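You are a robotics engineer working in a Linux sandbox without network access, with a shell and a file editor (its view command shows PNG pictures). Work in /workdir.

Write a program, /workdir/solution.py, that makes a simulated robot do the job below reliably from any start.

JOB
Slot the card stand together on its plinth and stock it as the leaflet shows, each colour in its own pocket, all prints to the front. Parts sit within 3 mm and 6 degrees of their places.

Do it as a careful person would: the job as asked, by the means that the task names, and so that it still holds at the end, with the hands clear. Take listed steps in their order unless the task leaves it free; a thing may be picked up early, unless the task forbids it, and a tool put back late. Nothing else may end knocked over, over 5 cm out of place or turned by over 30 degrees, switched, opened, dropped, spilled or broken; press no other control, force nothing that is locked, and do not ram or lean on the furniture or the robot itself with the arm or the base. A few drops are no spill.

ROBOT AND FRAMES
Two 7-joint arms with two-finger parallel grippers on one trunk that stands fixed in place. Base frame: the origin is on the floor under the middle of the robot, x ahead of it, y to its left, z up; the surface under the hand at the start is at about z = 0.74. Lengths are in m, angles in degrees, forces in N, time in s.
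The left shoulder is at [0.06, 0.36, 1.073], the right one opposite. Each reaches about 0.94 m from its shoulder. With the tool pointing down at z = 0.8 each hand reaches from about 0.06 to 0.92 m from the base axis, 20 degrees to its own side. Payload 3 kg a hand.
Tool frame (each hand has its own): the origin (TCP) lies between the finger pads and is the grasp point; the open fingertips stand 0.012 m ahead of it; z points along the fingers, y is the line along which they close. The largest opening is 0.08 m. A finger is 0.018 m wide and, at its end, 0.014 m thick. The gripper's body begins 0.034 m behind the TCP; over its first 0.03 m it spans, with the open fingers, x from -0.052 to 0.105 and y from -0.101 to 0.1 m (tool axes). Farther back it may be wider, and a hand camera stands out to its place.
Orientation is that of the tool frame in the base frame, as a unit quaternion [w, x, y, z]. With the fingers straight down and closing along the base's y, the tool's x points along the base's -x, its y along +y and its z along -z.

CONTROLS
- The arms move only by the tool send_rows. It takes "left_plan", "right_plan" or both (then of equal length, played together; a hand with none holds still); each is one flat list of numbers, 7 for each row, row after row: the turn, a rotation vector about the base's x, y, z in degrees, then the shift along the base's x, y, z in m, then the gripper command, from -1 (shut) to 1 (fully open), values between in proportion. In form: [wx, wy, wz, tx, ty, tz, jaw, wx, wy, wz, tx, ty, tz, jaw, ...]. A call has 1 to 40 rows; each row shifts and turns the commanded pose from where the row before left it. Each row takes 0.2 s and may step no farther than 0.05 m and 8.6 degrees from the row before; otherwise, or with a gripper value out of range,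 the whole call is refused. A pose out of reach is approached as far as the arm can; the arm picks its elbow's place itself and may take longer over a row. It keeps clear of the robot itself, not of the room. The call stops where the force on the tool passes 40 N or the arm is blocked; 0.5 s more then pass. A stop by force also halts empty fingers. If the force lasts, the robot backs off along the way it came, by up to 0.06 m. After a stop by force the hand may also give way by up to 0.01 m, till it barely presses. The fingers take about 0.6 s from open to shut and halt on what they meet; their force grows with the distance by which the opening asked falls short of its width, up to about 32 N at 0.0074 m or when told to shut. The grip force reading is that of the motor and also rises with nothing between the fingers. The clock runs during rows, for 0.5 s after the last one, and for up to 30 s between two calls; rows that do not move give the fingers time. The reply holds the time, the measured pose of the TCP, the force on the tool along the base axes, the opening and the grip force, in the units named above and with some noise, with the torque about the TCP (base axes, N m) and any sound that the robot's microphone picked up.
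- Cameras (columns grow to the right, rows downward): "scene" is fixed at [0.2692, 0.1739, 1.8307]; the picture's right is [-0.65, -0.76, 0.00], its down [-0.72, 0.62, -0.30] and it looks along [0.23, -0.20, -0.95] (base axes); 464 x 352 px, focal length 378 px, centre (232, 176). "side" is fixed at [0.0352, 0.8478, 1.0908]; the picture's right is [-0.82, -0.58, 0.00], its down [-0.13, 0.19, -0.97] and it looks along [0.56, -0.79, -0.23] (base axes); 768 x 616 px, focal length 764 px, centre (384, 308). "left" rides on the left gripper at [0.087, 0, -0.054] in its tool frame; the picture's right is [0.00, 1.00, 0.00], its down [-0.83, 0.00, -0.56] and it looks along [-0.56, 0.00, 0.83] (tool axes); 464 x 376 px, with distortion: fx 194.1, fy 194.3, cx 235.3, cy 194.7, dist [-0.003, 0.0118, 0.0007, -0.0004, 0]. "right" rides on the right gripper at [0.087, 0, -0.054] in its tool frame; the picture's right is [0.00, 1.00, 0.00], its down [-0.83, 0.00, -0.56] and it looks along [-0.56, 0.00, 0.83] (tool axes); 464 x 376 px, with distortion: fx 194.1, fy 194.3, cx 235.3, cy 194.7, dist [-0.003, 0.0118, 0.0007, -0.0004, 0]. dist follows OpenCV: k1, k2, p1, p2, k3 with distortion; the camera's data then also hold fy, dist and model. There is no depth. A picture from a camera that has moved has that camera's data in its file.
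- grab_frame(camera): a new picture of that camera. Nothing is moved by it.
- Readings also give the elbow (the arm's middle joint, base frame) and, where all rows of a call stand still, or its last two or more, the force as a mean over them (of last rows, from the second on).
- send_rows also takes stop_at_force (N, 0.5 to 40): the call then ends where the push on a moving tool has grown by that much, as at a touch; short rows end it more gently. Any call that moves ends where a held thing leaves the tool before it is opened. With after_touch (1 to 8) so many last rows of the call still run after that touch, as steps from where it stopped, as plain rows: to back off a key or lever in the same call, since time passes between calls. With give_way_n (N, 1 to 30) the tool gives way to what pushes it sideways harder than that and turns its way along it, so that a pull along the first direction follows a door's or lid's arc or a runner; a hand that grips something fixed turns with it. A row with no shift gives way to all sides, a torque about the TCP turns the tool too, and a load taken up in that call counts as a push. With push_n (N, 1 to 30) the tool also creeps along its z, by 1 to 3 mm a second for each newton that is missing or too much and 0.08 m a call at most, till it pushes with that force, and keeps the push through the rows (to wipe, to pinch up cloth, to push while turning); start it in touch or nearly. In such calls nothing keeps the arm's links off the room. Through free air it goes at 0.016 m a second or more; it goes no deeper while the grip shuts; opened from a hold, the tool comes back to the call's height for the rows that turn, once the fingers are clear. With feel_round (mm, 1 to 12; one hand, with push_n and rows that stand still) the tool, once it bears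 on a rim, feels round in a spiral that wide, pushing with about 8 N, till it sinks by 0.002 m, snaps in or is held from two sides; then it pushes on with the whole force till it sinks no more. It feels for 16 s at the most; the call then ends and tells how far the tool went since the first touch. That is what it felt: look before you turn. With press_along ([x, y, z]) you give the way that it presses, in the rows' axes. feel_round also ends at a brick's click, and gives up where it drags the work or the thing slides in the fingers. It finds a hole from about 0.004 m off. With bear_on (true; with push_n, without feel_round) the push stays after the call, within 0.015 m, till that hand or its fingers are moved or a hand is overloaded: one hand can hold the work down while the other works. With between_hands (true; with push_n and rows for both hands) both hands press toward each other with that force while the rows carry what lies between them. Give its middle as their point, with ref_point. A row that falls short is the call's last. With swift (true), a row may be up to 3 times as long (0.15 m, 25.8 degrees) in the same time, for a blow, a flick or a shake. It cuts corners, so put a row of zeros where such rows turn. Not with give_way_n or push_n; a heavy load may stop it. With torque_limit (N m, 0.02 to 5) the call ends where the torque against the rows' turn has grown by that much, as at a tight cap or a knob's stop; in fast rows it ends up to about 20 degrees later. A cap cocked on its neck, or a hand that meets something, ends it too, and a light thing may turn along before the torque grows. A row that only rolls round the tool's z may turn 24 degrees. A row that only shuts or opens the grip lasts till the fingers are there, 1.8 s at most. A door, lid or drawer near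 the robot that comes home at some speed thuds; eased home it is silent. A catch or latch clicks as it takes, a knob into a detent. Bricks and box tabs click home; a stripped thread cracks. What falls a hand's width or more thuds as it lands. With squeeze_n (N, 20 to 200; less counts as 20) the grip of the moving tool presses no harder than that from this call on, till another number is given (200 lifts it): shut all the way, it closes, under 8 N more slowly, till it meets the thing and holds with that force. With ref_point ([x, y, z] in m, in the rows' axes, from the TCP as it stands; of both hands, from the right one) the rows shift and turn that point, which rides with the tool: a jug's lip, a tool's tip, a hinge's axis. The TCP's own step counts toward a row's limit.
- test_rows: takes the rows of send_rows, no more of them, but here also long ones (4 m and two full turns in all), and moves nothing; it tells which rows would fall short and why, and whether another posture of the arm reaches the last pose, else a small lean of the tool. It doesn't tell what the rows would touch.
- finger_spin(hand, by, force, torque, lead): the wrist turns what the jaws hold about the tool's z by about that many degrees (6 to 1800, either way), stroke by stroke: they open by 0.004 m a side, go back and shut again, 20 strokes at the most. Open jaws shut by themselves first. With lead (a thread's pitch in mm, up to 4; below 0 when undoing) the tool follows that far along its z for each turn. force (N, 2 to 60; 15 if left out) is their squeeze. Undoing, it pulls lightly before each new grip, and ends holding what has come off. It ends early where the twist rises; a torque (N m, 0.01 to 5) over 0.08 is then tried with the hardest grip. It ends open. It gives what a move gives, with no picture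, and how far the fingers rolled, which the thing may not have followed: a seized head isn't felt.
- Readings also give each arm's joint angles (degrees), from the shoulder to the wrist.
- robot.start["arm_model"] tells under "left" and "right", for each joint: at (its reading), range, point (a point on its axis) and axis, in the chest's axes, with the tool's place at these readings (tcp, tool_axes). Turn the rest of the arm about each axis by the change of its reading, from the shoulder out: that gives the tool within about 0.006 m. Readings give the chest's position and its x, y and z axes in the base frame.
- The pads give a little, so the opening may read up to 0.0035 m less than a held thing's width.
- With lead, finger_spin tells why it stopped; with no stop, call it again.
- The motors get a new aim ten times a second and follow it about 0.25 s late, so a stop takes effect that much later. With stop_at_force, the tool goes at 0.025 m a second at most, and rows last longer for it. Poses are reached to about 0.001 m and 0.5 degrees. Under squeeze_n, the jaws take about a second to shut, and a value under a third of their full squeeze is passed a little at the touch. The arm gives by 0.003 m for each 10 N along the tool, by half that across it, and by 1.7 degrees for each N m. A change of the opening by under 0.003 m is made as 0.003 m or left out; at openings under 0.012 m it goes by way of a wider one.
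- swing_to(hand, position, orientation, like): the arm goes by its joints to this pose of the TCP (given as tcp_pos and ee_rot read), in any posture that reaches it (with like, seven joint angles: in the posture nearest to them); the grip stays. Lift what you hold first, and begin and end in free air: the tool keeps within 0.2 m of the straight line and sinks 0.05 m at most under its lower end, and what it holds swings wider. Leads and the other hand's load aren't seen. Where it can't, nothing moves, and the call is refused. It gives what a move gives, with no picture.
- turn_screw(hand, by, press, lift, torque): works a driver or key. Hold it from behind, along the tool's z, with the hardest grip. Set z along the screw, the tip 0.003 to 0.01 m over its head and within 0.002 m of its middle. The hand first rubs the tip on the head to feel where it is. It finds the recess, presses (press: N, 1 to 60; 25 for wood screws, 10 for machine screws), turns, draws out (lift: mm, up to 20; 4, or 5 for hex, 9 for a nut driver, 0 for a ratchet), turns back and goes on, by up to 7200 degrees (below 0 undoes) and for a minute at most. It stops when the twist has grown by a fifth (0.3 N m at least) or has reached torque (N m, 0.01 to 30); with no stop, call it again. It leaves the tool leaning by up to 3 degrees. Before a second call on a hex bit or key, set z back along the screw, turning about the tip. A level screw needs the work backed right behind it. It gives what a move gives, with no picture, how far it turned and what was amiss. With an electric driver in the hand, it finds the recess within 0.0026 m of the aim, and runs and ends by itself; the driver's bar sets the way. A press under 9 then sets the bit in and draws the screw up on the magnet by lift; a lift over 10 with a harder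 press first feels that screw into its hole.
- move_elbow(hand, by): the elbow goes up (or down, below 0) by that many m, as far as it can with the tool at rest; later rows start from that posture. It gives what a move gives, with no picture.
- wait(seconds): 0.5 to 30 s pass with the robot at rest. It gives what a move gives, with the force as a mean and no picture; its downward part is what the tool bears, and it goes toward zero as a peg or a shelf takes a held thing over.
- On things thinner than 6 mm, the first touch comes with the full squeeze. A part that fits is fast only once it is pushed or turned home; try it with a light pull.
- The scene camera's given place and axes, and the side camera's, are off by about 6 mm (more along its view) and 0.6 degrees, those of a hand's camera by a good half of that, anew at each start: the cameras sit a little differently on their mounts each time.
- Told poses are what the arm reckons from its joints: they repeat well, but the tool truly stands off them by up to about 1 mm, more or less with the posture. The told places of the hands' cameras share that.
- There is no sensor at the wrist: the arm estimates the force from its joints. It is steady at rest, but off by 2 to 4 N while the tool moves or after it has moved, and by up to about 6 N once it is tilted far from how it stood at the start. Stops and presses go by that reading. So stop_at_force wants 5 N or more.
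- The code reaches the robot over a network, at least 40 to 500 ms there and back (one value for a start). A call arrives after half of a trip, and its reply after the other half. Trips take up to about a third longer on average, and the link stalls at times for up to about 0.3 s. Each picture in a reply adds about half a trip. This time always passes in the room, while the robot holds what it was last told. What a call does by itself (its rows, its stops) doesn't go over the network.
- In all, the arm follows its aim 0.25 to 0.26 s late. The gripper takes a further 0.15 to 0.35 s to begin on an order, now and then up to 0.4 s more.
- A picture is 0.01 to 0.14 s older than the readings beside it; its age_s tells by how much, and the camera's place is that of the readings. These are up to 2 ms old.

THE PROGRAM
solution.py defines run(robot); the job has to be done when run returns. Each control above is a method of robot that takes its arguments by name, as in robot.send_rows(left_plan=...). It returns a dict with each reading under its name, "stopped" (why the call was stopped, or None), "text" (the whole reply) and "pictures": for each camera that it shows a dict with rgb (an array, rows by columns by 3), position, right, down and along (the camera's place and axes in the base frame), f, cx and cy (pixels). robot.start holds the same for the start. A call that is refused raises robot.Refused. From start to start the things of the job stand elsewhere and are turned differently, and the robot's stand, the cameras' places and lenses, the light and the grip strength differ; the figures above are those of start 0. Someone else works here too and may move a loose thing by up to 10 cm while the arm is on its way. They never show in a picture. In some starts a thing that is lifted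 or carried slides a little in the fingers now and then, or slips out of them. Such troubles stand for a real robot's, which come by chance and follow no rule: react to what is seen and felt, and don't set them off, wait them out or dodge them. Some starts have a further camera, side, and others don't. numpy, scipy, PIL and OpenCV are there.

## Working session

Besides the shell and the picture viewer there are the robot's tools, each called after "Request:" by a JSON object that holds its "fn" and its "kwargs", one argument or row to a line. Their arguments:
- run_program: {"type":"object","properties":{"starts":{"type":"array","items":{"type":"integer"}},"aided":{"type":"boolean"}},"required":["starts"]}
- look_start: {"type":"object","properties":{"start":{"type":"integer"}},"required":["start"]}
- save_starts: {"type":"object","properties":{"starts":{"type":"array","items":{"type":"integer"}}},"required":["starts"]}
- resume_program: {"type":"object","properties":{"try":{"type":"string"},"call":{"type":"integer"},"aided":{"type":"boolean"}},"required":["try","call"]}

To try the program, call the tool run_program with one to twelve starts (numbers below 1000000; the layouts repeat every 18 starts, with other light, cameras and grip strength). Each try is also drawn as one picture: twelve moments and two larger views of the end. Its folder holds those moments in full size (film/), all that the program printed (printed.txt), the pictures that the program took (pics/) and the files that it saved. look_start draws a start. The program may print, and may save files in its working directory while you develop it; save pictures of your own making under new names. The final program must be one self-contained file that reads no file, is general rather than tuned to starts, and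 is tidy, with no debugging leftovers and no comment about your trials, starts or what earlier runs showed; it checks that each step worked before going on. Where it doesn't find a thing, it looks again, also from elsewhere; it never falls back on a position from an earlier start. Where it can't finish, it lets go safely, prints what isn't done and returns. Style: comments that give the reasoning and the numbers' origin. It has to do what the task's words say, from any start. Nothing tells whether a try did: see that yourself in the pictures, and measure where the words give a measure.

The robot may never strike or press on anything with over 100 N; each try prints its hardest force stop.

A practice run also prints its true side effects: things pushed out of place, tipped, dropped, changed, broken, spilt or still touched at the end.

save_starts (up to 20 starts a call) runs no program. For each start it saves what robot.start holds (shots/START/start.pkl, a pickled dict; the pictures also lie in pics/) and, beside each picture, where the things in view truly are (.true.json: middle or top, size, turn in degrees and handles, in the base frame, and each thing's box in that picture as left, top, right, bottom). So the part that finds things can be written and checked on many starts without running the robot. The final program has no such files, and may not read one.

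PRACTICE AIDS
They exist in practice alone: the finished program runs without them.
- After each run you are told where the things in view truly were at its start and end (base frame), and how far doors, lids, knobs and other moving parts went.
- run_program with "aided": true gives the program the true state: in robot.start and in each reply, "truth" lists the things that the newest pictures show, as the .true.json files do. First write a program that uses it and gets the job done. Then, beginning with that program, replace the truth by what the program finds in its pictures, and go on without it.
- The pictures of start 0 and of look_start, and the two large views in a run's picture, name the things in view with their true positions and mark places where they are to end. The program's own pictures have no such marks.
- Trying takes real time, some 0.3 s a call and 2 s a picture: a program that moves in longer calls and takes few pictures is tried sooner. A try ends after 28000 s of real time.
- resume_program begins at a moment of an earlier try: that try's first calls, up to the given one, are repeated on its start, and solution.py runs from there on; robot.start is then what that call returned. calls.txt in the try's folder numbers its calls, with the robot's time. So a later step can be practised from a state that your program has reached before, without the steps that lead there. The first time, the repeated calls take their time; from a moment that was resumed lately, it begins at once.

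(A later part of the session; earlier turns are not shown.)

```bash
cd /workdir && cat src/c_body.py && cat devlib.py x4.py offd.py
```

```text
# ---------------------------------------------------------------- the robot's body

DOWN = turn("y", 180)  # fingers down, camera toward the robot
# The hand camera in the tool frame, from the task.
CAMERA = pose([0.087, 0, -0.054], np.c_[[0, 1, 0], [-0.8278, 0, -0.5611], [-0.5611, 0, 0.8278]])
# The gripper in the tool frame: spans from the task, split into the palm with its chamfer,
# the flange, the camera and the camera's rod.
PALM = boxes_mm([[-44, 26, -101, 101, -46, -34], [-52, 32, -101, 101, -112, -42],
                 [-65, 65, -70, 70, -160, -112], [72, 106, -20, 20, -86, -41],
                 [30, 75, -9, 9, -112, -64]])


def finger_boxes(gap):
    """Both fingers at an opening in mm: 18 x 14 mm at the tip, 26 mm thick at the root."""
    g = gap / 2
    one = [[-9, 9, g, g + 14, -8, 12], [-10, 10, g, g + 21, -18, -8], [-11, 11, g + 1, g + 27, -40, -18]]
    return boxes_mm(one + [[a, b, -d, -c, e, f] for a, b, c, d, e, f in one])


class Solids:
    """Oriented boxes in the base frame: middles, axes (columns) and half sizes."""

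    def __init__(self, bodies):
        self.middle = np.concatenate([put(T, B.mean(2)) for B, T in bodies])
        self.axes = np.concatenate([np.tile(T[:3, :3], (len(B), 1, 1)) for B, T in bodies])
        self.half = np.concatenate([(B[:, :, 1] - B[:, :, 0]) / 2 for B, _ in bodies])

    @property
    def corners(self):
        signs = np.array(list(np.ndindex(2, 2, 2))) * 2 - 1
        return self.middle[:, None] + np.einsum("mij,mkj->mki", self.axes, signs * self.half[:, None])

    def to_points(self, points):
        """Distance from points (..., 3) to each box."""
        local = np.einsum("...mi,mij->...mj", points[..., None, :] - self.middle, self.axes)
        return np.linalg.norm(np.maximum(abs(local) - self.half, 0), axis=-1)

    def clearance(self, boxes, poses, far=0.04):
        """For each pose, how far `boxes` stay from these (separating axes; `far` at most)."""
        poses = np.asarray(poses).reshape(-1, 4, 4)
        middles = np.einsum("nij,bj->nbi", poses[:, :3, :3], boxes.mean(2)) + poses[:, None, :3, 3]
        half = (boxes[:, :, 1] - boxes[:, :, 0]) / 2
        n, b, m = np.nonzero(self.to_points(middles) - np.linalg.norm(half, axis=1)[:, None] < far)
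        own, other = poses[n, :3, :3].transpose(0, 2, 1), self.axes[m].transpose(0, 2, 1)
        crossed = np.cross(own[:, :, None], other[:, None]).reshape(-1, 9, 3)
        length = np.linalg.norm(crossed, axis=2, keepdims=True)
        lines = np.concatenate([own, other, np.where(length > 1e-4, crossed / (length + 1e-12), own[:, :1])], 1)
        gap = (abs(lines @ (middles[n, b] - self.middle[m])[..., None])
               - abs(lines @ poses[n, :3, :3]) @ half[b, :, None]
               - abs(lines @ self.axes[m]) @ self.half[m, :, None])
        out = np.full(len(poses), far)
        np.minimum.at(out, n, gap.max((1, 2)))
        return out

    def _crossings(self, points, ends):
        """The shares of the way from the points to the ends at which that enters and leaves each box."""
        start, end = [np.einsum("...mi,mij->...mj", P[..., None, :] - self.middle, self.axes) for P in (points, ends)]
        ray = end - start
        ray[abs(ray) < 1e-9] = 1e-9
        a, b = (-self.half - start) / ray, (self.half - start) / ray
        return np.minimum(a, b).max(2), np.maximum(a, b).min(2)

    def hide(self, points, eye):
        """Which of the points a box hides from the eye."""
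        enter, leave = self._crossings(points, eye)
        return ((enter < leave) & (leave > 0) & (enter < 1)).any(1)

    def drops(self, points):
        """How far each point could sink, 1 m at most; a box that it is in does not hold it."""
        enter, leave = self._crossings(points, points - [0, 0, 1])
        return np.where((enter < leave) & (enter > 0), enter, 1).min(1)


class Kinematics:
    """One arm after robot.start["arm_model"], for stacks of postures (joint angles in rad)."""

    # Balls that cover the links, as (from joint, to joint, share of the way, bulge, radius).
    # The forearm meets the wrist from the side, and so bulges along the sixth joint's axis.
    BALLS = ([(1, 2, s, 0, 0.075) for s in (0, 0.5, 0.75, 1)] + [(3, 3, 0, 0, 0.085)]
             + [(3, 5, s, 0, 0.08) for s in (0.25, 0.45, 0.65, 0.85, 1)]
             + [(3, 5, 0.75, 0.065, 0.06), (3, 5, 1, 0.085, 0.062)])

    def __init__(self, model, chest):
        self.at = np.array(model["at"]) * DEG
        self.low, self.high = np.array(model["range"]).T * DEG
        self.points = put(chest, model["point"])
        axes = np.array(model["axis"]) @ chest[:3, :3].T
        self.axes = axes / np.linalg.norm(axes, axis=1, keepdims=True)
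        self.home = chest @ pose(model["tcp"], Rotation.from_matrix(np.array(model["tool_axes"]).T).as_matrix())
        self.cross = np.cross(np.eye(3)[None], self.axes[:, None])
        self.side = np.sign(self.points[0, 1])  # 1 for the left arm, -1 for the right

    def chain(self, q):
        """Tool poses, and each joint's point and axis."""
        q = np.atleast_2d(q) - self.at
        R, p = np.tile(np.eye(3), (len(q), 1, 1)), np.zeros((len(q), 3))
        points, axes = [], []
        for j, K in enumerate(self.cross):
            points.append(R @ self.points[j] + p)
            axes.append(R @ self.axes[j])
            angle = q[:, j, None, None]
            R = R @ (np.eye(3) + np.sin(angle) * K + (1 - np.cos(angle)) * (K @ K))
            p = points[-1] - R @ self.points[j]
        tool = np.tile(np.eye(4), (len(q), 1, 1))
        tool[:, :3, :3], tool[:, :3, 3] = R @ self.home[:3, :3], R @ self.home[:3, 3] + p
        return tool, np.stack(points, 1), np.stack(axes, 1)

    def balls(self, q):
        """Middles (n, balls, 3) and radii of the links, from the upper arm to the flange."""
        tool, points, axes = self.chain(q)
        middles = [points[:, a] + (points[:, b] - points[:, a]) * share - self.side * bulge * axes[:, 5]
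                   for a, b, share, bulge, _ in self.BALLS]
        middles += [tool[:, :3, 3] - tool[:, :3, 2] * back for back in (0.17, 0.225)]
        return np.stack(middles, 1), np.array([ball[-1] for ball in self.BALLS] + [0.06, 0.065])

    def solve(self, poses, seed=None):
        """Postures for tool poses, and the room (degrees) each leaves to its joint limits,
        which is below 0 where the pose is out of reach. Without a seed the elbow is up."""
        poses = np.asarray(poses).reshape(-1, 4, 4)
        if seed is None:
            q = np.tile(np.array([0, 15, 0, 120, 0, 45, 0]) * DEG, (len(poses), 1))
            wrist = poses[:, :3, 3] - 0.15 * poses[:, :3, 2] - self.points[0]
            q[:, 0] = -self.side * np.arctan2(wrist[:, 1], wrist[:, 0])
            twist = self.chain(q)[0][:, :3, :3].transpose(0, 2, 1) @ poses[:, :3, :3]
            roll = -self.side * np.arctan2(twist[:, 1, 0] - twist[:, 0, 1], twist[:, 0, 0] + twist[:, 1, 1])
            centre = (self.low[6] + self.high[6]) / 2
            q[:, 6] = (roll - centre + np.pi) % (2 * np.pi) + centre - np.pi
        else:
            q = np.broadcast_to(seed, (len(poses), 7)).copy()
        for step in range(24):
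            tool, points, axes = self.chain(q)
            error = np.c_[poses[:, :3, 3] - tool[:, :3, 3], 0.3 * Rotation.from_matrix(
                poses[:, :3, :3] @ tool[:, :3, :3].transpose(0, 2, 1)).as_rotvec()]
            J = np.concatenate([np.cross(axes, tool[:, None, :3, 3] - points), 0.3 * axes], 2)
            back = J @ np.linalg.inv(J.transpose(0, 2, 1) @ J + 2e-4 * np.eye(6))
            # The spare freedom keeps the elbow up and the joints 25 degrees off their limits.
            wish = np.maximum(self.low + 25 * DEG - q, 0) + np.minimum(self.high - 25 * DEG - q, 0)
            wish[:, 2] -= 0.25 * q[:, 2]
            wish *= step < 18 and seed is None
            move = (back @ (error - np.einsum("nj,njk->nk", wish, J))[..., None])[..., 0] + wish
            move *= np.minimum(1, 0.4 / (abs(move).max(1, keepdims=True) + 1e-9))
            q = np.clip(q + move, self.low, self.high)
        room = np.minimum(q - self.low, self.high - q)
        room[:, 3] = np.minimum(room[:, 3], q[:, 3] - 30 * DEG)  # at 27 degrees the arm is stretched
        return q, np.where(np.linalg.norm(error, axis=1) < MM, room.min(1) / DEG, -1)


# dev only: appended to the program by build.py; logging, snapshots, resume
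import sys; sys.path.insert(0,"/workdir")
import pickle, time, os, sys, traceback
np.set_printoptions(precision=2,suppress=True,linewidth=200)
LOG=open('log.txt','a')
def note(*a):
    print(f'[{Rb.n}]',*a,file=LOG,flush=True)
class Rb:
    n=0; truth=None
    def __init__(s,r): s.r=r; s.start=r.start; s.Refused=r.Refused; Rb.truth=r.start.get('truth')
    def __getattr__(s,k):
        if k.startswith('__'): raise AttributeError(k)
        f=getattr(s.r,k)
        def g(**kw):
            Rb.n+=1
            try: rp=f(**kw)
            except s.Refused as e: note('  REFUSED',k,e); raise
            Rb.truth=rp.get('truth',Rb.truth)
            if k!='grab_frame':
                h=kw.get('hand') or ('left' if 'left_plan' in kw else 'right')
                o={a:b for a,b in kw.items() if not a.endswith('_plan') and a not in('hand','position','orientation','like')}
                extra=[f'{a}:{b}' for a,b in rp.items() if not a.startswith(('left_','right_','chest')) and 'joints allow' not in a and a not in('time_s','text','pictures','truth','stopped')]
                note('  ',k[:5],h[0],len(kw.get(h+'_plan',[]))//7,o or '','t',rp['time_s'],np.round(np.array(rp[h+'_tcp_pos'])*1e3,1),'F',rp[h+'_ft_force'],'gap',round(rp[h+'_finger_gap']*1e3,1),(rp['stopped'] or '')[:150],*extra)
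            return rp
        return g
def ov(v,things,k=2,scene=None):
    im=cv2.resize(np.clip(v.rgb,0,255).astype(np.uint8),None,fx=k,fy=k,interpolation=cv2.INTER_CUBIC); S=solids_of(scene or things)
    for t in things:
        P=v.edge_samples(t,S).points
        for u in v.project(put(t.T,P)):
            x,y=np.round((u+.5)*k-.5).astype(int); im[y,x:x+2]=(255,0,255)
    return im
def save_ov(tag,views,things,scene=None,k=2):
    cv2.imwrite(f'o{Rb.n:04d}_{tag}.jpg',np.hstack([ov(v,things,k,scene) for v in views])[...,::-1],[cv2.IMWRITE_JPEG_QUALITY,92])
def strip(job,f):
    r=job.robot; job.robot=None
    for a in job.arms: a.robot=None
    job.readings.pop('pictures',None)
    try: f()
    finally:
        job.robot=r
        for a in job.arms: a.robot=r
class Pk(pickle.Pickler):
    def persistent_id(s,o):
        if isinstance(o,Shape):
            return next((i for i,x in enumerate(SHAPES) if x is o),None)
        if isinstance(o,type) and globals().get(o.__name__) is o and o.__module__==__name__: return o.__name__
class Un(pickle.Unpickler):
    def persistent_load(s,i): return SHAPES[i] if isinstance(i,int) else globals()[i]
SHAPES=[PLINTH,CHEEK,SIGN,SHELF,PACK,RACK,TRAY,LEAFLET,*BOARDS]
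def snap(job,tag,extra=None):
    def f():
        with open(f's{Rb.n:04d}_{tag}.pkl','wb') as o: Pk(o).dump((job,extra))
    strip(job,f)
def unsnap(path,robot=None):
    job,extra=Un(open(path,'rb')).load(); job.robot=robot
    for a in job.arms:
        a.robot=robot
        if not hasattr(a,'grasp'): a.grasp=Grasp(np.eye(4),a.width,0)
    Rb.n=int(os.path.basename(path)[1:5])
    return job,extra
_fit=fit
def fit(views,shown,free,scene,reaches=(4,3,2,1.5,1.5)):
    b={l:l.local for l in free}; r=_fit(views,shown,free,scene,reaches)
    if sum(c for _,c in r.values())>0: note('    fit',len(views),' '.join(f'{t.name}:{s:.2f}/{int(c)}' for t,(s,c) in r.items()),'|',' '.join(f'{getattr(l,"name",type(l).__name__)}{np.round(to_twist(inv(b[l])@l.local)/np.r_[[MM]*3,[DEG]*3],2)}' for l in list(free)[:3]))
    return r
import copy as _copy
_View_init=View.__init__
def _vi(s,picture,mount,robot): _View_init(s,picture,mount,robot); s.picture=picture
View.__init__=_vi
def _vget(s): return {k:v for k,v in s.__dict__.items() if k not in('rgb','light')}
def _vset(s,d):
    m=Mount(); _View_init(s,d['picture'],m,d['robot']); s.__dict__.update(d)
View.__getstate__=_vget; View.__setstate__=_vset
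def mm(T): return to_twist(T)/np.r_[[MM]*3,[DEG]*3]
def wrap(cls,name,before=None,after=None):
    f=getattr(cls,name)
    def g(s,*a,**k):
        if before: before(s,*a,**k)
        try: r=f(s,*a,**k)
        except Trouble as e:
            if not getattr(e,'seen',0): e.seen=1; note('TROUBLE in',name,':',e)
            raise
        if after: after(s,r,*a,**k)
        return r
    setattr(cls,name,g)
def tag(t): return t.name.replace(' ','')
def _meas(s,V,t,arms):
    P=s.scene.plinth; L=inv(P.T)@t.T; g=min((x@turn('z',y) for x in seats() for y in (0,180)),key=lambda x:np.linalg.norm((x[:2,3]-L[:2,3]))*3+abs(x[2,3]-L[2,3])*.02+apart(x,L)[1]*.01)
    if getattr(s,'cur',None) is not None: g=min((s.cur@turn('z',y) for y in (0,180)),key=lambda x:apart(x,L)[1])
    note('   REL',t.name,mm(inv(s.cur if getattr(s,'cur',None) is not None else g)@L@inv(g)@(s.cur if getattr(s,'cur',None) is not None else g)),'eye',put(inv(P.T),V[-1].eye)*1e3)
    snap(s,'m_'+tag(t),V)
def _adv(s,t,seat): s.cur=seat; note('ADVANCE',t.name); snap(s,'adv_'+tag(t))
wrap(Hands,'measure',after=_meas)
wrap(Job,'advance',before=_adv)
wrap(Watch,'inspect',before=lambda s,t,a:note('  inspect',t.name,a.name),after=lambda s,V,t,a:snap(s,'i_'+tag(t),V))
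wrap(Watch,'search',before=lambda s,t:note('  SEARCH',t.name))
wrap(Hands,'pick',before=lambda s,t,m,V:note('  pick',t.name,m.arm.name,'cost %.1f w %d open %d'%(m.cost,m.grasp.width,m.opening),'at',m.grasp.T[:3,3]*1e3,'dir',m.grasp.T[:3,2],'lean',(t.T@m.grasp.T)[:3,2]))
wrap(Hands,'set_down',before=lambda s,t,m:note('  SETDOWN',t.name,m.goal[:3,3],m.goal[2,:3]))
wrap(Hands,'insert'); wrap(Hands,'heights',after=lambda s,r,*a:note('  heights',r))
wrap(Scene,'_writing',after=lambda s,r,p,V,z:note('    writing',p.name,z,round(r,2)))
wrap(Hands,'recover',before=lambda s:(note('RECOVER'),snap(s,'rec')))
wrap(Planner,'next_move'); wrap(Planner,'aside',after=lambda s,r,t,*w:note('  aside',t.name,bool(r))); 
_bg=Watch.best_guess
def bg(s,t,V,*a):
    global note
    b=t.local; n=note; note=lambda *a:None
    try: _bg(s,t,V,*a)
    finally: note=n
    d=mm(inv(b)@t.local)
    if abs(d).max()>2.5: note('  RIVAL',t.name,d)
Watch.best_guess=bg
_fl=Scene.find_loose
def fl(s,t,V,*a,**k):
    r=_fl(s,t,V,*a,**k); note('   FIND',t.name,r,(put(t.T,t.shape.middle)*1e3,t.T[2,:3]) if r else ''); return r
Scene.find_loose=fl
wrap(Watch,'survey',after=lambda s,V,y:snap(s,'survey',V))
wrap(Watch,'look_about',after=lambda s,V,*a:snap(s,'about',V))
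wrap(Watch,'read_label',after=lambda s,V,p,*a:note('  LABEL',p.name,p.read,len(V),p.T[2,2].round(1)))
wrap(Hands,'tap_in',before=lambda s,t,taps,d:note('  TAPS',t.name,round(d,1)))
wrap(Hands,'post_watcher',after=lambda s,r,*a:len(r)==2 or note('  NOWATCHER'))
wrap(Job,'check_stand',after=lambda s,r:(note('MISPLACED',[t.name for t,_ in s.unseated()]),snap(s,'end')))
wrap(Hands,'centre',before=lambda s,t,m,o:note('  CENTRE',t.name,o*1e3)); wrap(Hands,'feel_foot',before=lambda s,t,g:setattr(s,'b4',t.local),after=lambda s,r,t,g:note('  FOOT',mm(inv(s.b4)@t.local))); wrap(Scene,'_darkness',after=lambda s,r,*a:note('    darkness',round(r,2)))
wrap(Job,'hand_over',before=lambda s,t,m,g:note('  HANDOVER',t.name,m.goal[:3,3],m.goal[2,:3])); wrap(Scene,'_contrast',after=lambda s,r,*a:note('    contrast',round(r,2))); wrap(Job,'install'); wrap(Watch,'search_base',before=lambda s,b:note('  SEARCH base',b.name))
wrap(Hands,'drag',before=lambda s,t,m:note('  DRAG',t.name,m.arm.name,(m.goal-t.T)[:3,3]*1e3))
_fo=Scene.find_outline
def fo(s,t,V,*a,**k):
    r=_fo(s,t,V,*a,**k); note('   FIND outline',t.name,r,(put(t.T,t.shape.middle)*1e3,t.T[2,:3]) if r else ''); return r
Scene.find_outline=fo
wrap(Watch,'review_bases',after=lambda s,r,V:r and note('  BASE MOVED',round(r,1)))
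_run=run
def run(robot):
    t0=time.time()
    try: _run(Rb(robot))
    except Exception as e: note(traceback.format_exc()); print('EXC',repr(e)[:100])
    note('END',time.time()-t0)
import libdev as L
from libdev import *
from tools import *
import glob
def pic(run,n):
    f=sorted(glob.glob(f'/workdir/runs/{run}/pics/{n:03d}_*.json'))[0]; p=json.load(open(f)); p['rgb']=np.array(Image.open(f[:-4]+'png').convert('RGB')); p['hand']=f.split('_')[-1][:-5]; return p
```

```bash
cd /workdir && grep -E "^\[(59[0-9]|60[0-9]|61[0-2])\]" runs/059_start141/log.txt | cut -c1-250 | head -70; ls runs/059_start141/*.pkl | awk -F/ '{print $3}' | grep -E "s0(59|60|61)"; ls runs/059_start141/pics | grep -E "^(59|60|61)" | head -30
```

```text
[590]    swing r 0  t 1422.5 [ 640.4 -210.8  871.3] F [1.3, -2.8, 1.5] gap 79.9 
[591]    send_ r 1  t 1423.3 [ 641.1 -211.5  846.7] F [1.5, -2.5, 1.2] gap 79.9 
[593]    swing r 0  t 1427.2 [ 513.8 -247.3  911.5] F [-1.3, 0.6, 1.8] gap 79.9 
[594]     fit 2 purple pack:0.23/198 | purple pack[ 1.03 -1.51 -0.79 -2.53  1.72  0.98]
[594]   SEARCH purple pack
[595]    swing r 0  t 1429.9 [ 517.  -228.1  989. ] F [0.2, 0.2, 1.7] gap 79.9 
[597]    swing r 0  t 1432.8 [ 555.7 -446.   911.5] F [-1.7, -0.7, -1.4] gap 79.9 
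[599]    send_ r 1  t 1434.6 [ 555.7 -446.   936.9] F [-1.1, -1.0, -2.2] gap 79.9 
[600]    swing r 0  t 1440.6 [ 654.7 -206.2  937.7] F [1.6, -2.3, 1.2] gap 79.9 
[601]     fit 3 plinth:0.83/247 board 1:1.00/4 board 2:0.82/50 board 3:0.97/99 cheek 1:0.93/56 cheek 2:0.00/0 | plinth[-0.98 -3.93  0.08 -0.01 -0.02 -0.32]
[601]     fit 3 purple pack:0.93/125 | purple pack[ 1.08 -0.09 -0.94 -0.48 -1.14 -5.96]
[601]    FIND purple pack True (array([ 465.45, -259.05,  777.39]), array([-0.35,  0.93,  0.11]))
[601]     fit 3 purple pack:0.93/125 | purple pack[ 0.   -0.   -0.    0.   -0.01 -0.01]
[601]     fit 3 purple pack:0.94/125 | purple pack[ 0.92 -0.04  0.45  0.58  0.06  0.97]
[601]    FIND outline purple pack True (array([ 465.45, -259.06,  777.34]), array([-0.35,  0.93,  0.11]))
[601]     fit 3 purple pack:0.92/125 | purple pack[-0.02  0.01  0.01 -0.   -0.01 -0.  ]
[602]    swing r 0  t 1449.9 [ 447.8 -252.7  890.1] F [0.3, 0.5, 1.5] gap 79.9 
[604]    swing r 0  t 1454.4 [ 369.3 -177.7  825.5] F [-3.1, 2.3, 3.3] gap 79.9 
[605]     fit 2 purple pack:0.96/179 | purple pack[-0.75 -0.14 -0.75 -0.32 -0.04  0.27]
[605]     writing purple pack 1 0.05
[605]     writing purple pack -1 0.05
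[605]   LABEL purple pack False 0 0.1
[605]   pick purple pack right cost 1.5 w 24 open 42 at [ 0.  0. 37.] dir [ 0.26  0.   -0.97] lean [ 0.94 -0.26 -0.2 ]
[606]    send_ r 1  t 1456.3 [ 369.3 -177.9  850. ] F [-3.6, 3.1, 2.7] gap 79.9 
[607]    swing r 0  t 1460.2 [ 377.2 -242.7  882.9] F [-5.9, 2.1, 1.4] gap 79.9 
[608]    send_ r 3  t 1461.4 [ 378.2 -243.2  835.3] F [-5.7, 3.2, 2.8] gap 79.9 stopped in row 3 (right hand): the force on the tool passed its limit at 100 N (the readings are from after the stop); the commanded pose is now the m stops so far:1, the
[608] TROUBLE in pick : the right arm has bumped into something
[608] RECOVER
[609]    send_ r 1  t 1462.2 [ 378.5 -243.   835.6] F [-5.9, 2.8, 2.4] gap 79.9  stops so far:1, the hardest at 100 N
[610]    send_ r 6  t 1464.0 [ 326.1 -228.8  846.4] F [-5.1, 2.0, 1.8] gap 79.9  stops so far:1, the hardest at 100 N
[610] TROUBLE in look_about : the right camera cannot get a view
[610] RECOVER
[611]    send_ r 1  t 1474.6 [ 326.3 -228.9  846.4] F [-5.3, 1.9, 1.8] gap 79.9  stops so far:1, the hardest at 100 N
[612]    send_ r 6  t 1476.4 [ 274.3 -214.6  858.1] F [-5.2, 3.0, 2.4] gap 79.9  stops so far:1, the hardest at 100 N
[612] TROUBLE in look_about : the right camera cannot get a view
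[612] RECOVER
[612] TROUBLE in look_about : the right camera cannot get a view
[612] RECOVER
[612] ADVANCE board 4
[612]   aside board 4 False
[612]   inspect board 4 right
s0601_about.pkl
s0605_i_purplepack.pkl
s0608_rec.pkl
s0610_rec.pkl
s0612_adv_board4.pkl
s0612_rec.pkl
s0617_i_board4.pkl
593_right.json
593_right.png
595_right.json
595_right.png
598_right.json
598_right.png
600_right.json
600_right.png
602_right.json
602_right.png
604_right.json
604_right.png
606_right.json
606_right.png
608_right.json
608_right.png
610_right.json
610_right.png
612_right.json
612_right.png
614_right.json
614_right.png
618_right.json
618_right.png
```

```bash
cd /workdir && cat src/e_find.py
```

```text
# ---------------------------------------------------------------- finding things by their colours

def merits(*wanted, worth=1.0, **special):
    """What a pixel of each kind says for a surface of the wanted kinds. The ground speaks against
    it; the colour of some other thing says nothing, since that thing may stand in front."""
    table = dict.fromkeys(NAMES, 0.0)
    table.update(white=-1, pale=-0.7, brown=-1, mat=-1, other=-0.5, dark=-0.3)
    if "brown" in wanted or "white" in wanted:
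        table.update(wood=-0.3)
    if "wood" in wanted or "white" in wanted:
        table.update(pale=worth / 2)  # overexposed wood, or white in warm light
    table.update(dict.fromkeys(wanted, worth), **special)
    return tuple(table.values())


def only(kind, worth=1.0):
    return tuple(worth * (name == kind) for name in NAMES)


class Pattern:
    """Surface points with their area normals, and the merits that hold at each. `strokes` cut edges
    into bits: their middles, their runs and the normals of the two faces that meet there."""

    def __init__(self, *patches, strokes=None):
        self.strokes = strokes
        self.points = np.concatenate([p for p, _, _ in patches]).astype(np.float32)
        self.normals = np.concatenate([n for _, n, _ in patches]).astype(np.float32)
        self.tables = tuple(dict.fromkeys(table for _, _, table in patches))
        self.layer = np.concatenate([np.full(len(p), self.tables.index(table)) for p, _, table in patches])


def pattern_of(thing, pitch):
    points, normals = thing.shape.skin(pitch)
    strokes = np.float32([(a + (b - a) * (i + 0.5) / count, (b - a) / count, *faces)
                          for a, b, *faces in thing.shape.edges
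                          for count in [round(np.linalg.norm(b - a) / (pitch * MM))] for i in range(count)])
    if thing.colour == "white":  # the table is white too, so it counts in full only on darker ground
        return Pattern((points, normals, merits("white", worth=0.2, print=1)), strokes=strokes)
    if thing.shape is SIGN:  # shadows are dark too, but do not end where it does
        margin = Shape([[-46, 46, -1, 1, -11, 55]], [[-39, 39, -1, 1, -4, 48]]).skin(pitch)
        return Pattern((points, normals, merits("dark", white=-0.5)), (*margin, only("dark", -0.7)), strokes=strokes)
    if thing.shape is not PACK:
        return Pattern((points, normals, merits(thing.colour)), strokes=strokes)
    # The label is 64 x 86 mm, white with flowers in the pack's colour. White counts for it only
    # where the colour frames it ("print"), or the table would be taken for a label.
    front = normals[:, 1] < 0
    label = front & (abs(points[:, 0]) < 32 * MM) & (abs(points[:, 2]) < 43 * MM)
    tables = (merits(thing.colour, print=-0.2), merits(thing.colour, print=0.6, white=-0.5, pale=-0.4),
              merits(thing.colour, worth=0.5, print=1, white=-0.1, pale=-0.1, brown=-0.6))
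    return Pattern(*[(points[part], normals[part], table)
                     for part, table in zip((~front, front & ~label, label), tables)], strokes=strokes)


def flat_patch(boxes, pitch, table, cut=()):
    """The face y = 0 of boxes on the leaflet, given as [x0, x1, z0, z1] in mm."""
    points, normals = Shape(*[[[a, b, 0, 1, c, d] for a, b, c, d in rows] for rows in (boxes, cut)]).skin(pitch)
    front = normals[:, 1] < 0
    return points[front], normals[front], table


def leaflet_pattern():
    """The bottom row of the leaflet: the finished stand on the left, the map on the right."""
    plan, cells, stand = [63, 141, 11, 80], [70, 133, 29, 69], [-122, -82, 22, 68]
    return Pattern(flat_patch([plan], 7, merits("wood", worth=2), [cells]),
                   flat_patch([cells], 7, merits(*PACK_COLOURS, worth=3)),
                   flat_patch([stand], 10, merits(*PACK_COLOURS, "wood", "teal", "dark", "mat", "brown")),
                   flat_patch([[-200, 200, 5, 90]], 16, merits("white", worth=0.3), [plan, [-140, -65, 5, 90]]))


def rack_pattern(parts):
    """The base's bare rim, and the top 20 mm of each part, which its neighbours do not hide."""
    points, normals = RACK.skin(16)
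    rim = (normals[:, 2] > 0) & ((abs(points[:, 0]) > 0.1) | (points[:, 1] < -0.1))
    patches = [(points[rim], normals[rim], merits("brown"))]
    for part in parts:
        points, normals = part.shape.skin(20)
        top = points[:, 2] > part.shape.high[2] - (60 if part.shape is CHEEK else 20) * MM
        patches.append((put(part.local, points[top]), normals[top] @ part.local[:3, :3].T, merits(part.colour)))
    return Pattern(*patches)


class Evidence:
    """Views in which the robot and the things already known no longer count."""

    def __init__(self, views, known=(), colour=None):
        self.views, self.kinds, self.maps = views, [], {}
        for view in views:
            kinds, robot = view.kinds.copy(), view.cover(view.robot)
            dark = self._dark_patches(view) if colour == "dark" else np.zeros_like(robot)
            kinds[view.shows("dark") & (colour == "dark")] = NAMES.index("other")
            kinds[dark] = NAMES.index("dark")
            # The sign may lie on the plinth or lean on the front board; on all else, dark is shadow.
            order = {PLINTH: 0, BOARDS[0]: 2, SIGN: 3}
            for thing in sorted(known, key=lambda thing: order.get(thing.shape, 1)):
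                covered = view.cover(Solids([(thing.shape.hull, thing.T)]))
                own = view.shows(thing.colour, "white", "pale", "other", "dark") | (thing.shape is LEAFLET)
                kinds[covered & own] = HIDDEN
                if thing.shape in (PLINTH, BOARDS[0]):
                    kinds[covered & dark] = NAMES.index("dark")
            if colour in PACK_COLOURS:
                framed = self._framed((kinds == NAMES.index(colour)) & ~robot)
                kinds[framed & ~view.shows(*PACK_COLOURS, "mat")] = NAMES.index("print")
            elif colour == "white":
                framed = self._framed(view.shows("mat")) | self._framed(view.shows("brown"))
                kinds[framed & view.shows("white", "pale") & (kinds != HIDDEN)] = NAMES.index("print")
            kinds[robot] = HIDDEN
            self.kinds.append(kinds)

    @staticmethod
    def _dark_patches(view):
        """Dark areas that could be the sign: no thin shadows, and nothing far wider than it ever looks."""
        def tidied(mask, operation, size):
            return cv2.morphologyEx(np.uint8(mask), operation, np.ones((size, size))) > 0

        dark = view.shows("dark", "white") & (view.rgb.max(2) < GLEAM)
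        dark = tidied(tidied(dark, cv2.MORPH_OPEN, 3), cv2.MORPH_CLOSE, 7)  # that fills the lettering in
        count, patches = cv2.connectedComponents(np.uint8(dark))
        return dark & (np.bincount(patches.ravel(), minlength=count) < 6000)[patches]

    @staticmethod
    def _framed(mask):
        """The convex hulls of the mask's patches, with gaps of up to 6 pixels bridged."""
        framed = np.zeros(mask.shape, np.uint8)
        count, patches = cv2.connectedComponents(cv2.dilate(np.uint8(mask), np.ones((7, 7))))
        for i in np.nonzero(np.bincount(patches[mask], minlength=count) > 40)[0]:
            cv2.fillConvexPoly(framed, cv2.convexHull(cv2.findNonZero(np.uint8(mask & (patches == i)))), 1)
        return framed > 0

    def match(self, pattern, poses, blur):
        """For each pose, the area (m2) that bears the pattern out, less the area against it."""
        key = pattern.tables, blur
        if key not in self.maps:
            self.maps.clear()  # they are large, so only the latest are kept
            self.maps[key] = [np.stack([cv2.GaussianBlur(np.float32(table)[kinds], (0, 0), blur)
                                        for table in pattern.tables]) for kinds in self.kinds]
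        gain = np.zeros(len(poses))
        for view, layers in zip(self.views, self.maps[key]):
            C = (view.base.T @ poses).astype(np.float32)
            points = C[:, :3, :3] @ pattern.points.T + C[:, :3, 3:]
            facing = -((C[:, :3, :3] @ pattern.normals.T) * points).sum(1) / np.sqrt((points ** 2).sum(1))
            depth = np.maximum(points[:, 2], 0.01)
            u, v = [(points[:, a] / depth * view.focal[a] + view.centre[a] + 0.5).astype(np.int32) for a in (0, 1)]
            inside = (u >= 0) & (u < view.size[0]) & (v >= 0) & (v < view.size[1]) & (facing > 0)
            gain += (layers[pattern.layer, v * inside, u * inside] * facing * inside).sum(1)
        return gain

    def share(self, pattern, T):
        """Of the area that says something, the net share for the pattern; and that area per view."""
        either = copy.copy(pattern)
        either.tables = tuple(tuple(map(abs, table)) for table in pattern.tables)
        area = self.match(either, T[None], 0.7)[0]
        return self.match(pattern, T[None], 0.7)[0] / max(area, 1e-9), area / len(self.views)

    def likely_places(self, colours, region, height, count):
        """Places in the region ((x0, x1), (y0, y1)) where most views show one of the colours."""
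        lattice = np.insert(grid(region, 0.015), 2, height, axis=2)
        places = lattice.reshape(-1, 3)
        heat, sights = np.zeros(len(places)), np.full(len(places), 1.5)  # one view alone proves little
        for view, kinds in zip(self.views, self.kinds):
            masks = np.stack([np.isin(kinds, [NAMES.index(c) for c in colours]), kinds != HIDDEN], 2)
            found = cv2.remap(cv2.GaussianBlur(np.float32(masks), (0, 0), 7),
                              np.float32(view.project(lattice)), None, cv2.INTER_NEAREST)
            heat += np.sqrt(found[..., 0].ravel())
            sights += found[..., 1].ravel()
        return places[np.argsort(-heat / sights)[:count]]

    def climb(self, pattern, poses, wander, blurs, keep, loose=None, ceiling=0):
        """The best few of the poses, each moved by trial and error to where it matches best.
        `wander` is the spread of the first trials, about the base axes. A `loose` shape rests
        with its lowest corner between the table and the ceiling (m) over it."""
        random = np.random.default_rng(0)
        for blur in blurs:
            gain = np.concatenate([self.match(pattern, poses[i:i + 1000], blur) for i in range(0, len(poses), 1000)])
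            poses = poses[np.argsort(-gain)[:keep]]
            for shrink in (1, 0.8, 0.6, 0.5):
                moves = from_twist(random.normal(size=(len(poses), 16, 6)) * wander * shrink * blur / blurs[0]
                                   * (random.random((len(poses), 16, 6)) < 0.6) * (np.arange(16) > 0)[:, None])
                trials = np.repeat(poses[:, None], 16, 1)
                trials[..., :3, :3] = moves[..., :3, :3] @ trials[..., :3, :3]
                trials[..., :3, 3] += moves[..., :3, 3]
                if loose:
                    foot = (trials[..., 2, :3] @ loose.corners.T).min(-1) + trials[..., 2, 3] - TABLE
                    trials[..., 2, 3] += np.clip(foot, 0, ceiling) - foot
                gain = self.match(pattern, trials.reshape(-1, 4, 4), blur).reshape(-1, 16)
                poses = trials[np.arange(len(poses)), gain.argmax(1)]
            keep = max(keep // 2, 2)
        return poses[np.argsort(-gain.max(1))]


class Outlines(Evidence):
    """Evidence for a part on ground of its own colour: edges that nothing known accounts for count too."""

    WAYS = 8  # directions that are told apart

    def __init__(self, views, known, colour):
        super().__init__(views, known, colour)
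        self.distances, self.fields = [], {}
        for view in views:
            grey = cv2.GaussianBlur(np.log(view.rgb.mean(2) + 10), (0, 0), 0.8)
            dx, dy = [np.int16(125 * cv2.Sobel(grey, cv2.CV_32F, *order)) for order in ((1, 0), (0, 1))]
            # Wood grain stays under 3 % of brightness a pixel, the shade along a part's edge does not.
            edges = (cv2.Canny(dx, dy, 18, 30, L2gradient=True) > 0) & ~view.cover(view.robot)
            own = [view.edge_samples(thing, solids_of(known)) for thing in known]
            at, normals = np.concatenate([s.at for s in own]), np.concatenate([s.normals for s in own])
            layers = []
            for way in np.arange(self.WAYS) * np.pi / self.WAYS:
                layer = np.uint8(edges & (abs(np.sin(np.arctan2(dy, dx) - way)) < 0.35))
                for u, v in at[abs(normals @ [np.cos(way), np.sin(way)]) > 0.8]:
                    cv2.circle(layer, (round(u), round(v)), 3, 0, -1)
                layers.append(cv2.distanceTransform(1 - layer, cv2.DIST_L2, 3))
            self.distances.append(layers)

    def match(self, pattern, poses, blur):
        """An edge that is borne out counts as a band 12 mm wide, less what is usual round there."""
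        if blur not in self.fields:
            near = np.exp(-(np.array(self.distances) / (1.3 * blur)) ** 2)
            self.fields = {blur: near - [[cv2.GaussianBlur(layer, (0, 0), 15) for layer in layers] for layers in near]}
        gain = super().match(pattern, poses, blur)
        for view, field in zip(self.views, self.fields[blur]):
            C = (view.base.T @ poses).astype(np.float32)
            points, runs, *faces = C[:, :3, :3] @ pattern.strokes.transpose(1, 2, 0)[:, None]
            points += C[:, :3, 3:]
            slope = points[:, :2] / np.maximum(points[:, 2:], 0.01)
            u, v = [(slope[:, a] * view.focal[a] + view.centre[a] + 0.5).astype(np.int32) for a in (0, 1)]
            du, dv = (runs[:, :2] - slope * runs[:, 2:]).transpose(1, 0, 2)
            way = np.round(np.arctan2(du, -dv) / np.pi * self.WAYS).astype(int) % self.WAYS
            seen = (u >= 0) & (u < view.size[0]) & (v >= 0) & (v < view.size[1]) & ((faces * points).sum(2) < 0).any(0)
            gain += (field[way, v * seen, u * seen] * seen * np.hypot(du, dv)).sum(1) * 12 * MM
        return gain


def grid(region, pitch):
    return np.stack(np.meshgrid(*[np.arange(a, b, pitch) for a, b in region]), -1)


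def every_way(places, rests, yaws):
    """Poses for all places, ways to rest (poses over a place on the ground) and yaws."""
    turned = np.array([turn("z", yaw) @ rest for rest in rests for yaw in yaws])
    poses = np.tile(turned, (len(places), 1, 1, 1))
    poses[..., :2, 3] += places[:, None, :2]
    poses[..., 2, 3] += TABLE
    return poses.reshape(-1, 4, 4)


def resting(shape, *turns):
    """The shape, turned in these ways, on the ground with its middle over the origin."""
    out = []
    for T in turns:
        corners = put(T, shape.corners)
        out.append(pose(-np.r_[put(T, shape.middle)[:2], corners[:, 2].min()]) @ T)
    return out


class Scene:
    """All things of the job, with their poses as far as they are known."""

    REGION = ((0.2, 0.92), (-0.66, 0.62))  # the table within the arms' reach

    def __init__(self):
        self.plinth = Thing("plinth", PLINTH, "wood")
        self.leaflet = Thing("leaflet", LEAFLET, "white")
        self.rack, self.tray = Thing("rack", RACK, "brown"), Thing("tray", TRAY, "brown")
< truncated lines 263-300 >
...t.shape.skin(18)
            # The parts hide one another, so the colour of any of them will do.
            patches.append((put(T, points), normals @ T[:3, :3].T, merits(part.colour, white=0, pale=0)))
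        starts = every_way(grid(before[:2, 3:] + [-0.12, 0.13], 0.02).reshape(-1, 2), resting(base.shape, np.eye(4)),
                           heading(before) + np.arange(-36, 37, 12))
        rough = Evidence(views, self.known(*family)).climb(
            Pattern(*patches), starts, spread((8, 8, 0), (0, 0, 5)), (5, 2.5, 1.2), 8)[0]
        trials = [(0.55, before)]
        # A fit may take one rim of a 5 mm edge for the other, so it is begun from either side too.
        for base.local in (before, rough, rough @ shift(y=4), rough @ shift(y=-4)):
            sight = fit(views, family, {base: spread((8, 8, 0), (0, 0, 4))}, self.known(), (6, 4, 3, 2, 1.5))
            trials.append((share_of(sight.values()), base.local))
        base.local = max(trials, key=lambda trial: trial[0])[1]
        return base.local is not before

    def find_leaflet(self, views):
        evidence, pattern = Evidence(views, self.known(self.leaflet)), leaflet_pattern()
        # It stands on a ledge 4 mm high; the starts have the map's middle over their place.
        lean = turn("x", -30)
        rest = pose(-put(lean, np.array([102, 0, 45]) * MM) * [1, 1, 0] + [0, 0, 4 * MM]) @ lean
        places = evidence.likely_places(PACK_COLOURS + ("wood",), ((0.55, 1.05), (-0.6, 0.5)), TABLE + 0.043, 400)
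        starts = every_way(places, [rest], (-110, -90, -70))
        for _ in range(4):
            best = evidence.climb(pattern, starts, spread((6, 6, 0), (0, 0, 2.5)), (3, 2, 1, 0.7), 12)[0]
            colours = self._map_colours(evidence, best).sum(0)
            # A pack that stands there looks much like the map, but has one colour only.
            if evidence.share(pattern, best)[0] > 0.5 and (colours > 0.03 * colours.sum()).sum() >= 4:
                self.leaflet.local = best
                return True
            starts = starts[np.linalg.norm(starts[:, :2, 3] - best[:2, 3], axis=1) > 0.05]
        return False

    @staticmethod
    def _map_colours(evidence, leaflet):
        """How much of each pack colour (columns) shows in each of the map's cells (rows)."""
        areas = np.zeros((6, 6))
        for (i, (x, z)), (j, colour) in itertools.product(enumerate(MAP_CELLS), enumerate(PACK_COLOURS)):
            cell = Pattern(flat_patch([[x - 11, x + 11, z - 3, z + 3]], 3, only(colour)))
            areas[i, j] = evidence.match(cell, leaflet[None], 0.7)[0]
        return areas

    def read_map(self, views):
        """The packs in the order of the map's cells, or None if the views leave a doubt."""
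        areas = self._map_colours(Evidence(views, self.known(self.leaflet)), self.leaflet.T)
        order = areas.argmax(1)
        clear = len(set(order)) == 6 and (areas.max(1) > 0.6 * areas.sum(1)).all()
        return [self.packs[j] for j in order] if clear else None

    def find_rack(self, views):
        evidence, rack = Evidence(views, self.known(self.rack, *self.racked)), self.rack
        for part, y in zip(self.racked, RACK_Y):  # the cheeks' tall ends are to the right
            part.parent, part.local = rack, shift(0, y, 8) @ turn("z", -90 * (part.shape is CHEEK))
        pattern = rack_pattern(self.racked)
        # Floor and carpet share its colours, so every place is tried.
        starts = every_way(grid(self.REGION, 0.025).reshape(-1, 2), resting(RACK, np.eye(4)), range(-150, -29, 15))
        rack.local = evidence.climb(pattern, starts, spread((10, 10, 0), (0, 0, 5)), (5, 3, 1.5, 0.7), 16)[0]
        shown = [rack, *self.racked]
        sight = fit(views, shown, {rack: spread((5, 5, 1), (0, 0, 2))}, self.known(), (4, 3, 2, 1.5))
        found = np.median([share for share, _ in sight.values()]) > 0.5
        if not found:
            for thing in shown:
                thing.local, thing.parent = None, None
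        return found

    def find_tray(self, views):
        evidence, pattern = Evidence(views, self.known(self.tray)), pattern_of(self.tray, 22)
        # The floor is brown too, so the search keeps to where the shelves and packs lie.
        middle = np.median([thing.T[:2, 3] for thing in self.shelves + self.packs if thing.local is not None], 0)
        places = evidence.likely_places(["brown"], middle[:, None] + [-0.15, 0.15], TABLE + 0.008, 150)
        starts = every_way(places, resting(TRAY, np.eye(4)), range(-180, 0, 30))
        self.tray.local = evidence.climb(pattern, starts, spread((15, 15, 0), (0, 0, 6)), (6, 3, 1.5), 8)[0]
        fit(views, [self.tray], {self.tray: spread((10, 10, 0), (0, 0, 3))}, self.known(), (8, 5, 3, 2))

    def find_table(self, views):
        """The outline round all wide areas that most views show white, or green for the mat."""
        lattice = np.insert(grid(self.REGION, 0.015), 2, TABLE, axis=2)
        bare, counts = [NAMES.index(name) for name in ("white", "pale", "mat")], 0
        for view, kinds in zip(views, Evidence(views, self.known()).kinds):
            masks = np.float32(np.stack([np.isin(kinds, bare), kinds != HIDDEN], 2))
            counts += cv2.remap(masks, np.float32(view.project(lattice)), None, cv2.INTER_NEAREST)
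        # It takes three views at the least, and patches of 0.075 m each way.
        top = cv2.morphologyEx(np.uint8(counts[..., 0] >= 0.75 * (counts[..., 1] + 1)), cv2.MORPH_OPEN,
                               np.ones((5, 5)), borderValue=0)
        bases = [put(base.T, base.shape.corners) for base in (self.tray, self.rack, self.plinth)]
        self.table = cv2.convexHull(np.float32(np.concatenate([lattice[top > 0], *bases])[:, :2]))

    def on_table(self, points):
        """How far inside the table's outline the points lie."""
        return np.array([cv2.pointPolygonTest(self.table, (x, y), True) for x, y, _ in points.tolist()])

    def on_tray(self, points):
        """How far inside the tray's edge the points lie."""
        return np.min(TRAY.high[:2] - abs(put(inv(self.tray.T), points)[..., :2]), -1)

    def find_loose(self, thing, views, region=REGION, heights=(0.02, 0.06)):
        """Looks for a part that stands, leans or lies in the region, with its middle near one of
        these heights over the table; says whether it is there."""
        others, before = self.known(thing, self.tray, self.rack), (thing.local, thing.parent)
        colours = [thing.colour, "print"][thing.colour == "white":]
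        for _ in range(3):
            evidence = Evidence(views, others, thing.colour)
            places = [evidence.likely_places(colours, region, TABLE + height, 35 + 215 * (thing.shape is SIGN))
                      for height in heights]  # much is as dark as the sign
            edges = self._place(thing, evidence, places, (4, 3), 24)
            # In its true pose a part bears out well over half of its area and of its edges.
            if evidence.share(pattern_of(thing, 7), thing.T)[0] > 0.4 and edges > 0.5:
                return True
            others.append(copy.copy(thing))  # something else of that colour: look past it
        thing.local, thing.parent = before
        return False

    def find_outline(self, thing, views, region, heights):
        """The same for a part that colour does not set off from what it has fallen on."""
        places = [Evidence(views, (), thing.colour).likely_places([thing.colour], region, TABLE + height, 250)
                  for height in heights]
        evidence = Outlines(views, self.known(thing, self.tray, self.rack), thing.colour)
        found = self._place(thing, evidence, places, (6, 4, 2.5), 150) > 0.7 and self.colour_fits(thing, views)
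        if not found:
            thing.local = None
        return found

    def _place(self, thing, evidence, places, blurs, keep):
        """Gives a part the pose that matches best, from starts with its middle near the places, which
        come in sets of one height each. Returns the share of its edges that is then borne out."""
        shape, middle, starts = thing.shape, pose(thing.shape.middle), []
        along, across = "yx" if shape is CHEEK else "xy"
        turns = [turn(along, lean) for lean in (0, 90, -90)] + [turn("y", 90)] * (shape is PACK)
        if thing in self.racked:  # a flat part may also lean, or lie with one end propped up
            turns += [turn(along, lean) for lean in (30, -30, 60, -60)]
            turns += [turn(across, 28) @ turn(along, lean) for lean in (90, -90)]
        rests = resting(shape, *turns)
        ceiling = places[-1][0, 2] - TABLE - 0.044
        for level in places:
            starts.append(every_way(level, rests, range(0, 360, 20)))
            starts[-1][:, 2, 3] += np.clip(level[0, 2] - (starts[-1] @ middle)[:, 2, 3], 4 * MM, ceiling - 8 * MM)
        rough = evidence.climb(pattern_of(thing, 16), np.concatenate(starts), spread((7, 7, 3), (5, 5, 9)), blurs, keep,
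                               shape, ceiling)[:6]
        both_ways = np.concatenate([rough, rough @ middle @ turn("z", 180) @ inv(middle)])
        thing.parent, thing.local = None, evidence.climb(pattern_of(thing, 7), both_ways, spread(2.5, 3), (2, 1.3, 0.7),
                                                         6, shape, ceiling)[0]
        edges, count = fit(evidence.views, [thing], {thing: spread(4, 5)}, self.known(), (3, 2, 1.5, 1.5))[thing]
        beyond = self.table is not None and self.on_table(put(thing.T, [shape.middle]))[0] < -0.12
        return edges * (count > 25 and not beyond)

    def colour_fits(self, thing, views):
        """Edges alone can be found in wood grain too; this asks whether the colour is there."""
        if thing.shape is SIGN:
            return self._darkness(thing, views) > (0.6 if thing.parent else 0.3)  # lying, it mirrors the lamps
        evidence = Evidence(views, self.known(thing, self.tray, self.rack), thing.colour)
        return evidence.share(pattern_of(thing, 7), thing.T)[0] > -0.3

    def read_print(self, pack, views):
        """Turns a pack's frame so that its print is on the right face and the right way up,
        as far as the views show that."""
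        if self._label(pack, views, 12.2) > self._label(pack, views, -12.2):
            pack.local, pack.read = pack.local @ turn("z", 180), False
        top, bottom = [self._writing(pack, views, end) for end in (1, -1)]
        if not pack.read and abs(top - bottom) > 0.028 and max(top, bottom) >= 0.05:
            pack.local, pack.read = pack.local @ turn("y", 180 * (bottom > top)), True

    def orient(self, part, views):
        """Turns the frame of the sign or a board, whose outline is the same any way round, so that
        its price or its notches are where they show. Of equally good ways it takes the one nearest
        to how the part stood before."""
        if part.shape is SIGN:
            faces = [[[x, -2.7, z + up] for up in (0, 11) for z in (26, 29) for x in range(-26, 27, 2)]]
        else:
            faces = [[[side * x, y, z] for x in (CHEEK_X, CHEEK_X - 10) for side in (1, -1) for z in (2, 4, 6, 8)]
                     for y in (-2.7, 2.7)]
        before, middle, trials = part.local, pose(part.shape.middle), []
        earlier = part.T if part.last is None else part.last
        for flip in [np.eye(4)] + [turn(axis, 180) for axis in "xyz"]:
            part.local = before @ middle @ flip @ inv(middle)
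            alike = (part.T * earlier)[:3, :3].sum(0) @ [0.005, 0, 0.01]
            trials.append((self._contrast(part, faces, views) + alike, part.local))
        part.local = max(trials, key=lambda trial: trial[0])[1]

    def _contrast(self, part, faces, views):
        """How much the first half of a face's marks differs from the second. The price makes that
        0.3 or more, and a plain face under 0.1; unseen counts as 0.15."""
        found = []
        for marks, view in itertools.product(faces, views):
            colours, seen, sharpness = self._colours(part, marks, view)
            both = seen.reshape(2, -1).all(0)
            if sharpness > 0.3 and both.mean() > 0.4:
                first, second = colours.reshape(2, -1, 3)[:, both].mean(1)
                found.append(abs(first - second).sum() / (first + second).sum())
        return max(found, default=0.15)

    def _colours(self, thing, marks, view):
        """The colours at marks (mm) on a part's front or back, which of them are in sight, and how
        many pixels a mm makes there, as the mean of both ways across the face."""
        marks = np.array(marks) * MM
        sight = put(inv(thing.T), view.eye) - marks.mean(0)
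        facing = max(sight[1] * np.sign(marks[0, 1]), 0) / np.linalg.norm(sight)
        marks = put(thing.T, marks)
        at, hidden = view.project(marks), solids_of(self.known(thing)).hide(marks, view.eye)
        seen = (at > 2).all(1) & (at < np.array(view.size) - 3).all(1) & ~hidden & ~view.robot.hide(marks, view.eye)
        colours = cv2.remap(view.rgb, np.float32(at[None]), None, cv2.INTER_LINEAR)[0] / view.cast + 1
        return colours, seen, view.focal[0] * MM / np.linalg.norm(sight) * np.sqrt(facing)

    def _darkness(self, sign, views):
        """The share of the sign's faces in sight that is dark."""
        dark = []
        for y, view in itertools.product((-2.7, 2.7), views):
            marks = [[x, y, z] for x in range(-30, 31, 6) for z in range(4, 41, 4)]
            colours, seen, sharpness = self._colours(sign, marks, view)
            dark += list(colours[seen & (sharpness > 0.25)].max(1) < GLEAM)
        return sum(dark) / max(len(dark), 1)

    def _label(self, pack, views, y):
        """How much the views speak for a label on this face. In any light, the least of red, green
        and blue is over 0.8 of the greatest on a label, and under 0.7 on plain card."""
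        marks, votes = [[x, y, z] for x in range(-26, 27, 13) for z in range(-36, 37, 12)], 0
        for colours, seen, sharpness in (self._colours(pack, marks, view) for view in views):
            if seen.sum() >= 8 and sharpness > 0.35:
                paleness = np.percentile(colours[seen].min(1) / colours[seen].max(1), 60)
                votes += np.clip(paleness - 0.75, -0.1, 0.1) * sharpness ** 2
        return votes

    def _writing(self, pack, views, end):
        """How much darker the label is 34 mm from its middle than just above and below. The greeting
        makes that 0.08 to 0.3 at the top; beside the stems it is 0.02 at most. Unseen counts as 0.05."""
        marks = [[x, -12.2, end * z] for z in (25.5, 32.5, 35, 40.5) for x in np.r_[-18:-8:1.5, 9:19:1.5]]
        best = 0.55, 0.05
        for colours, seen, sharpness in (self._colours(pack, marks, view) for view in views):
            if seen.all() and sharpness > best[0]:
                rows = colours.reshape(4, -1).mean(1)
                best = sharpness, 1 - rows[1:3].sum() / rows[::3].sum()
        return best[1]
```

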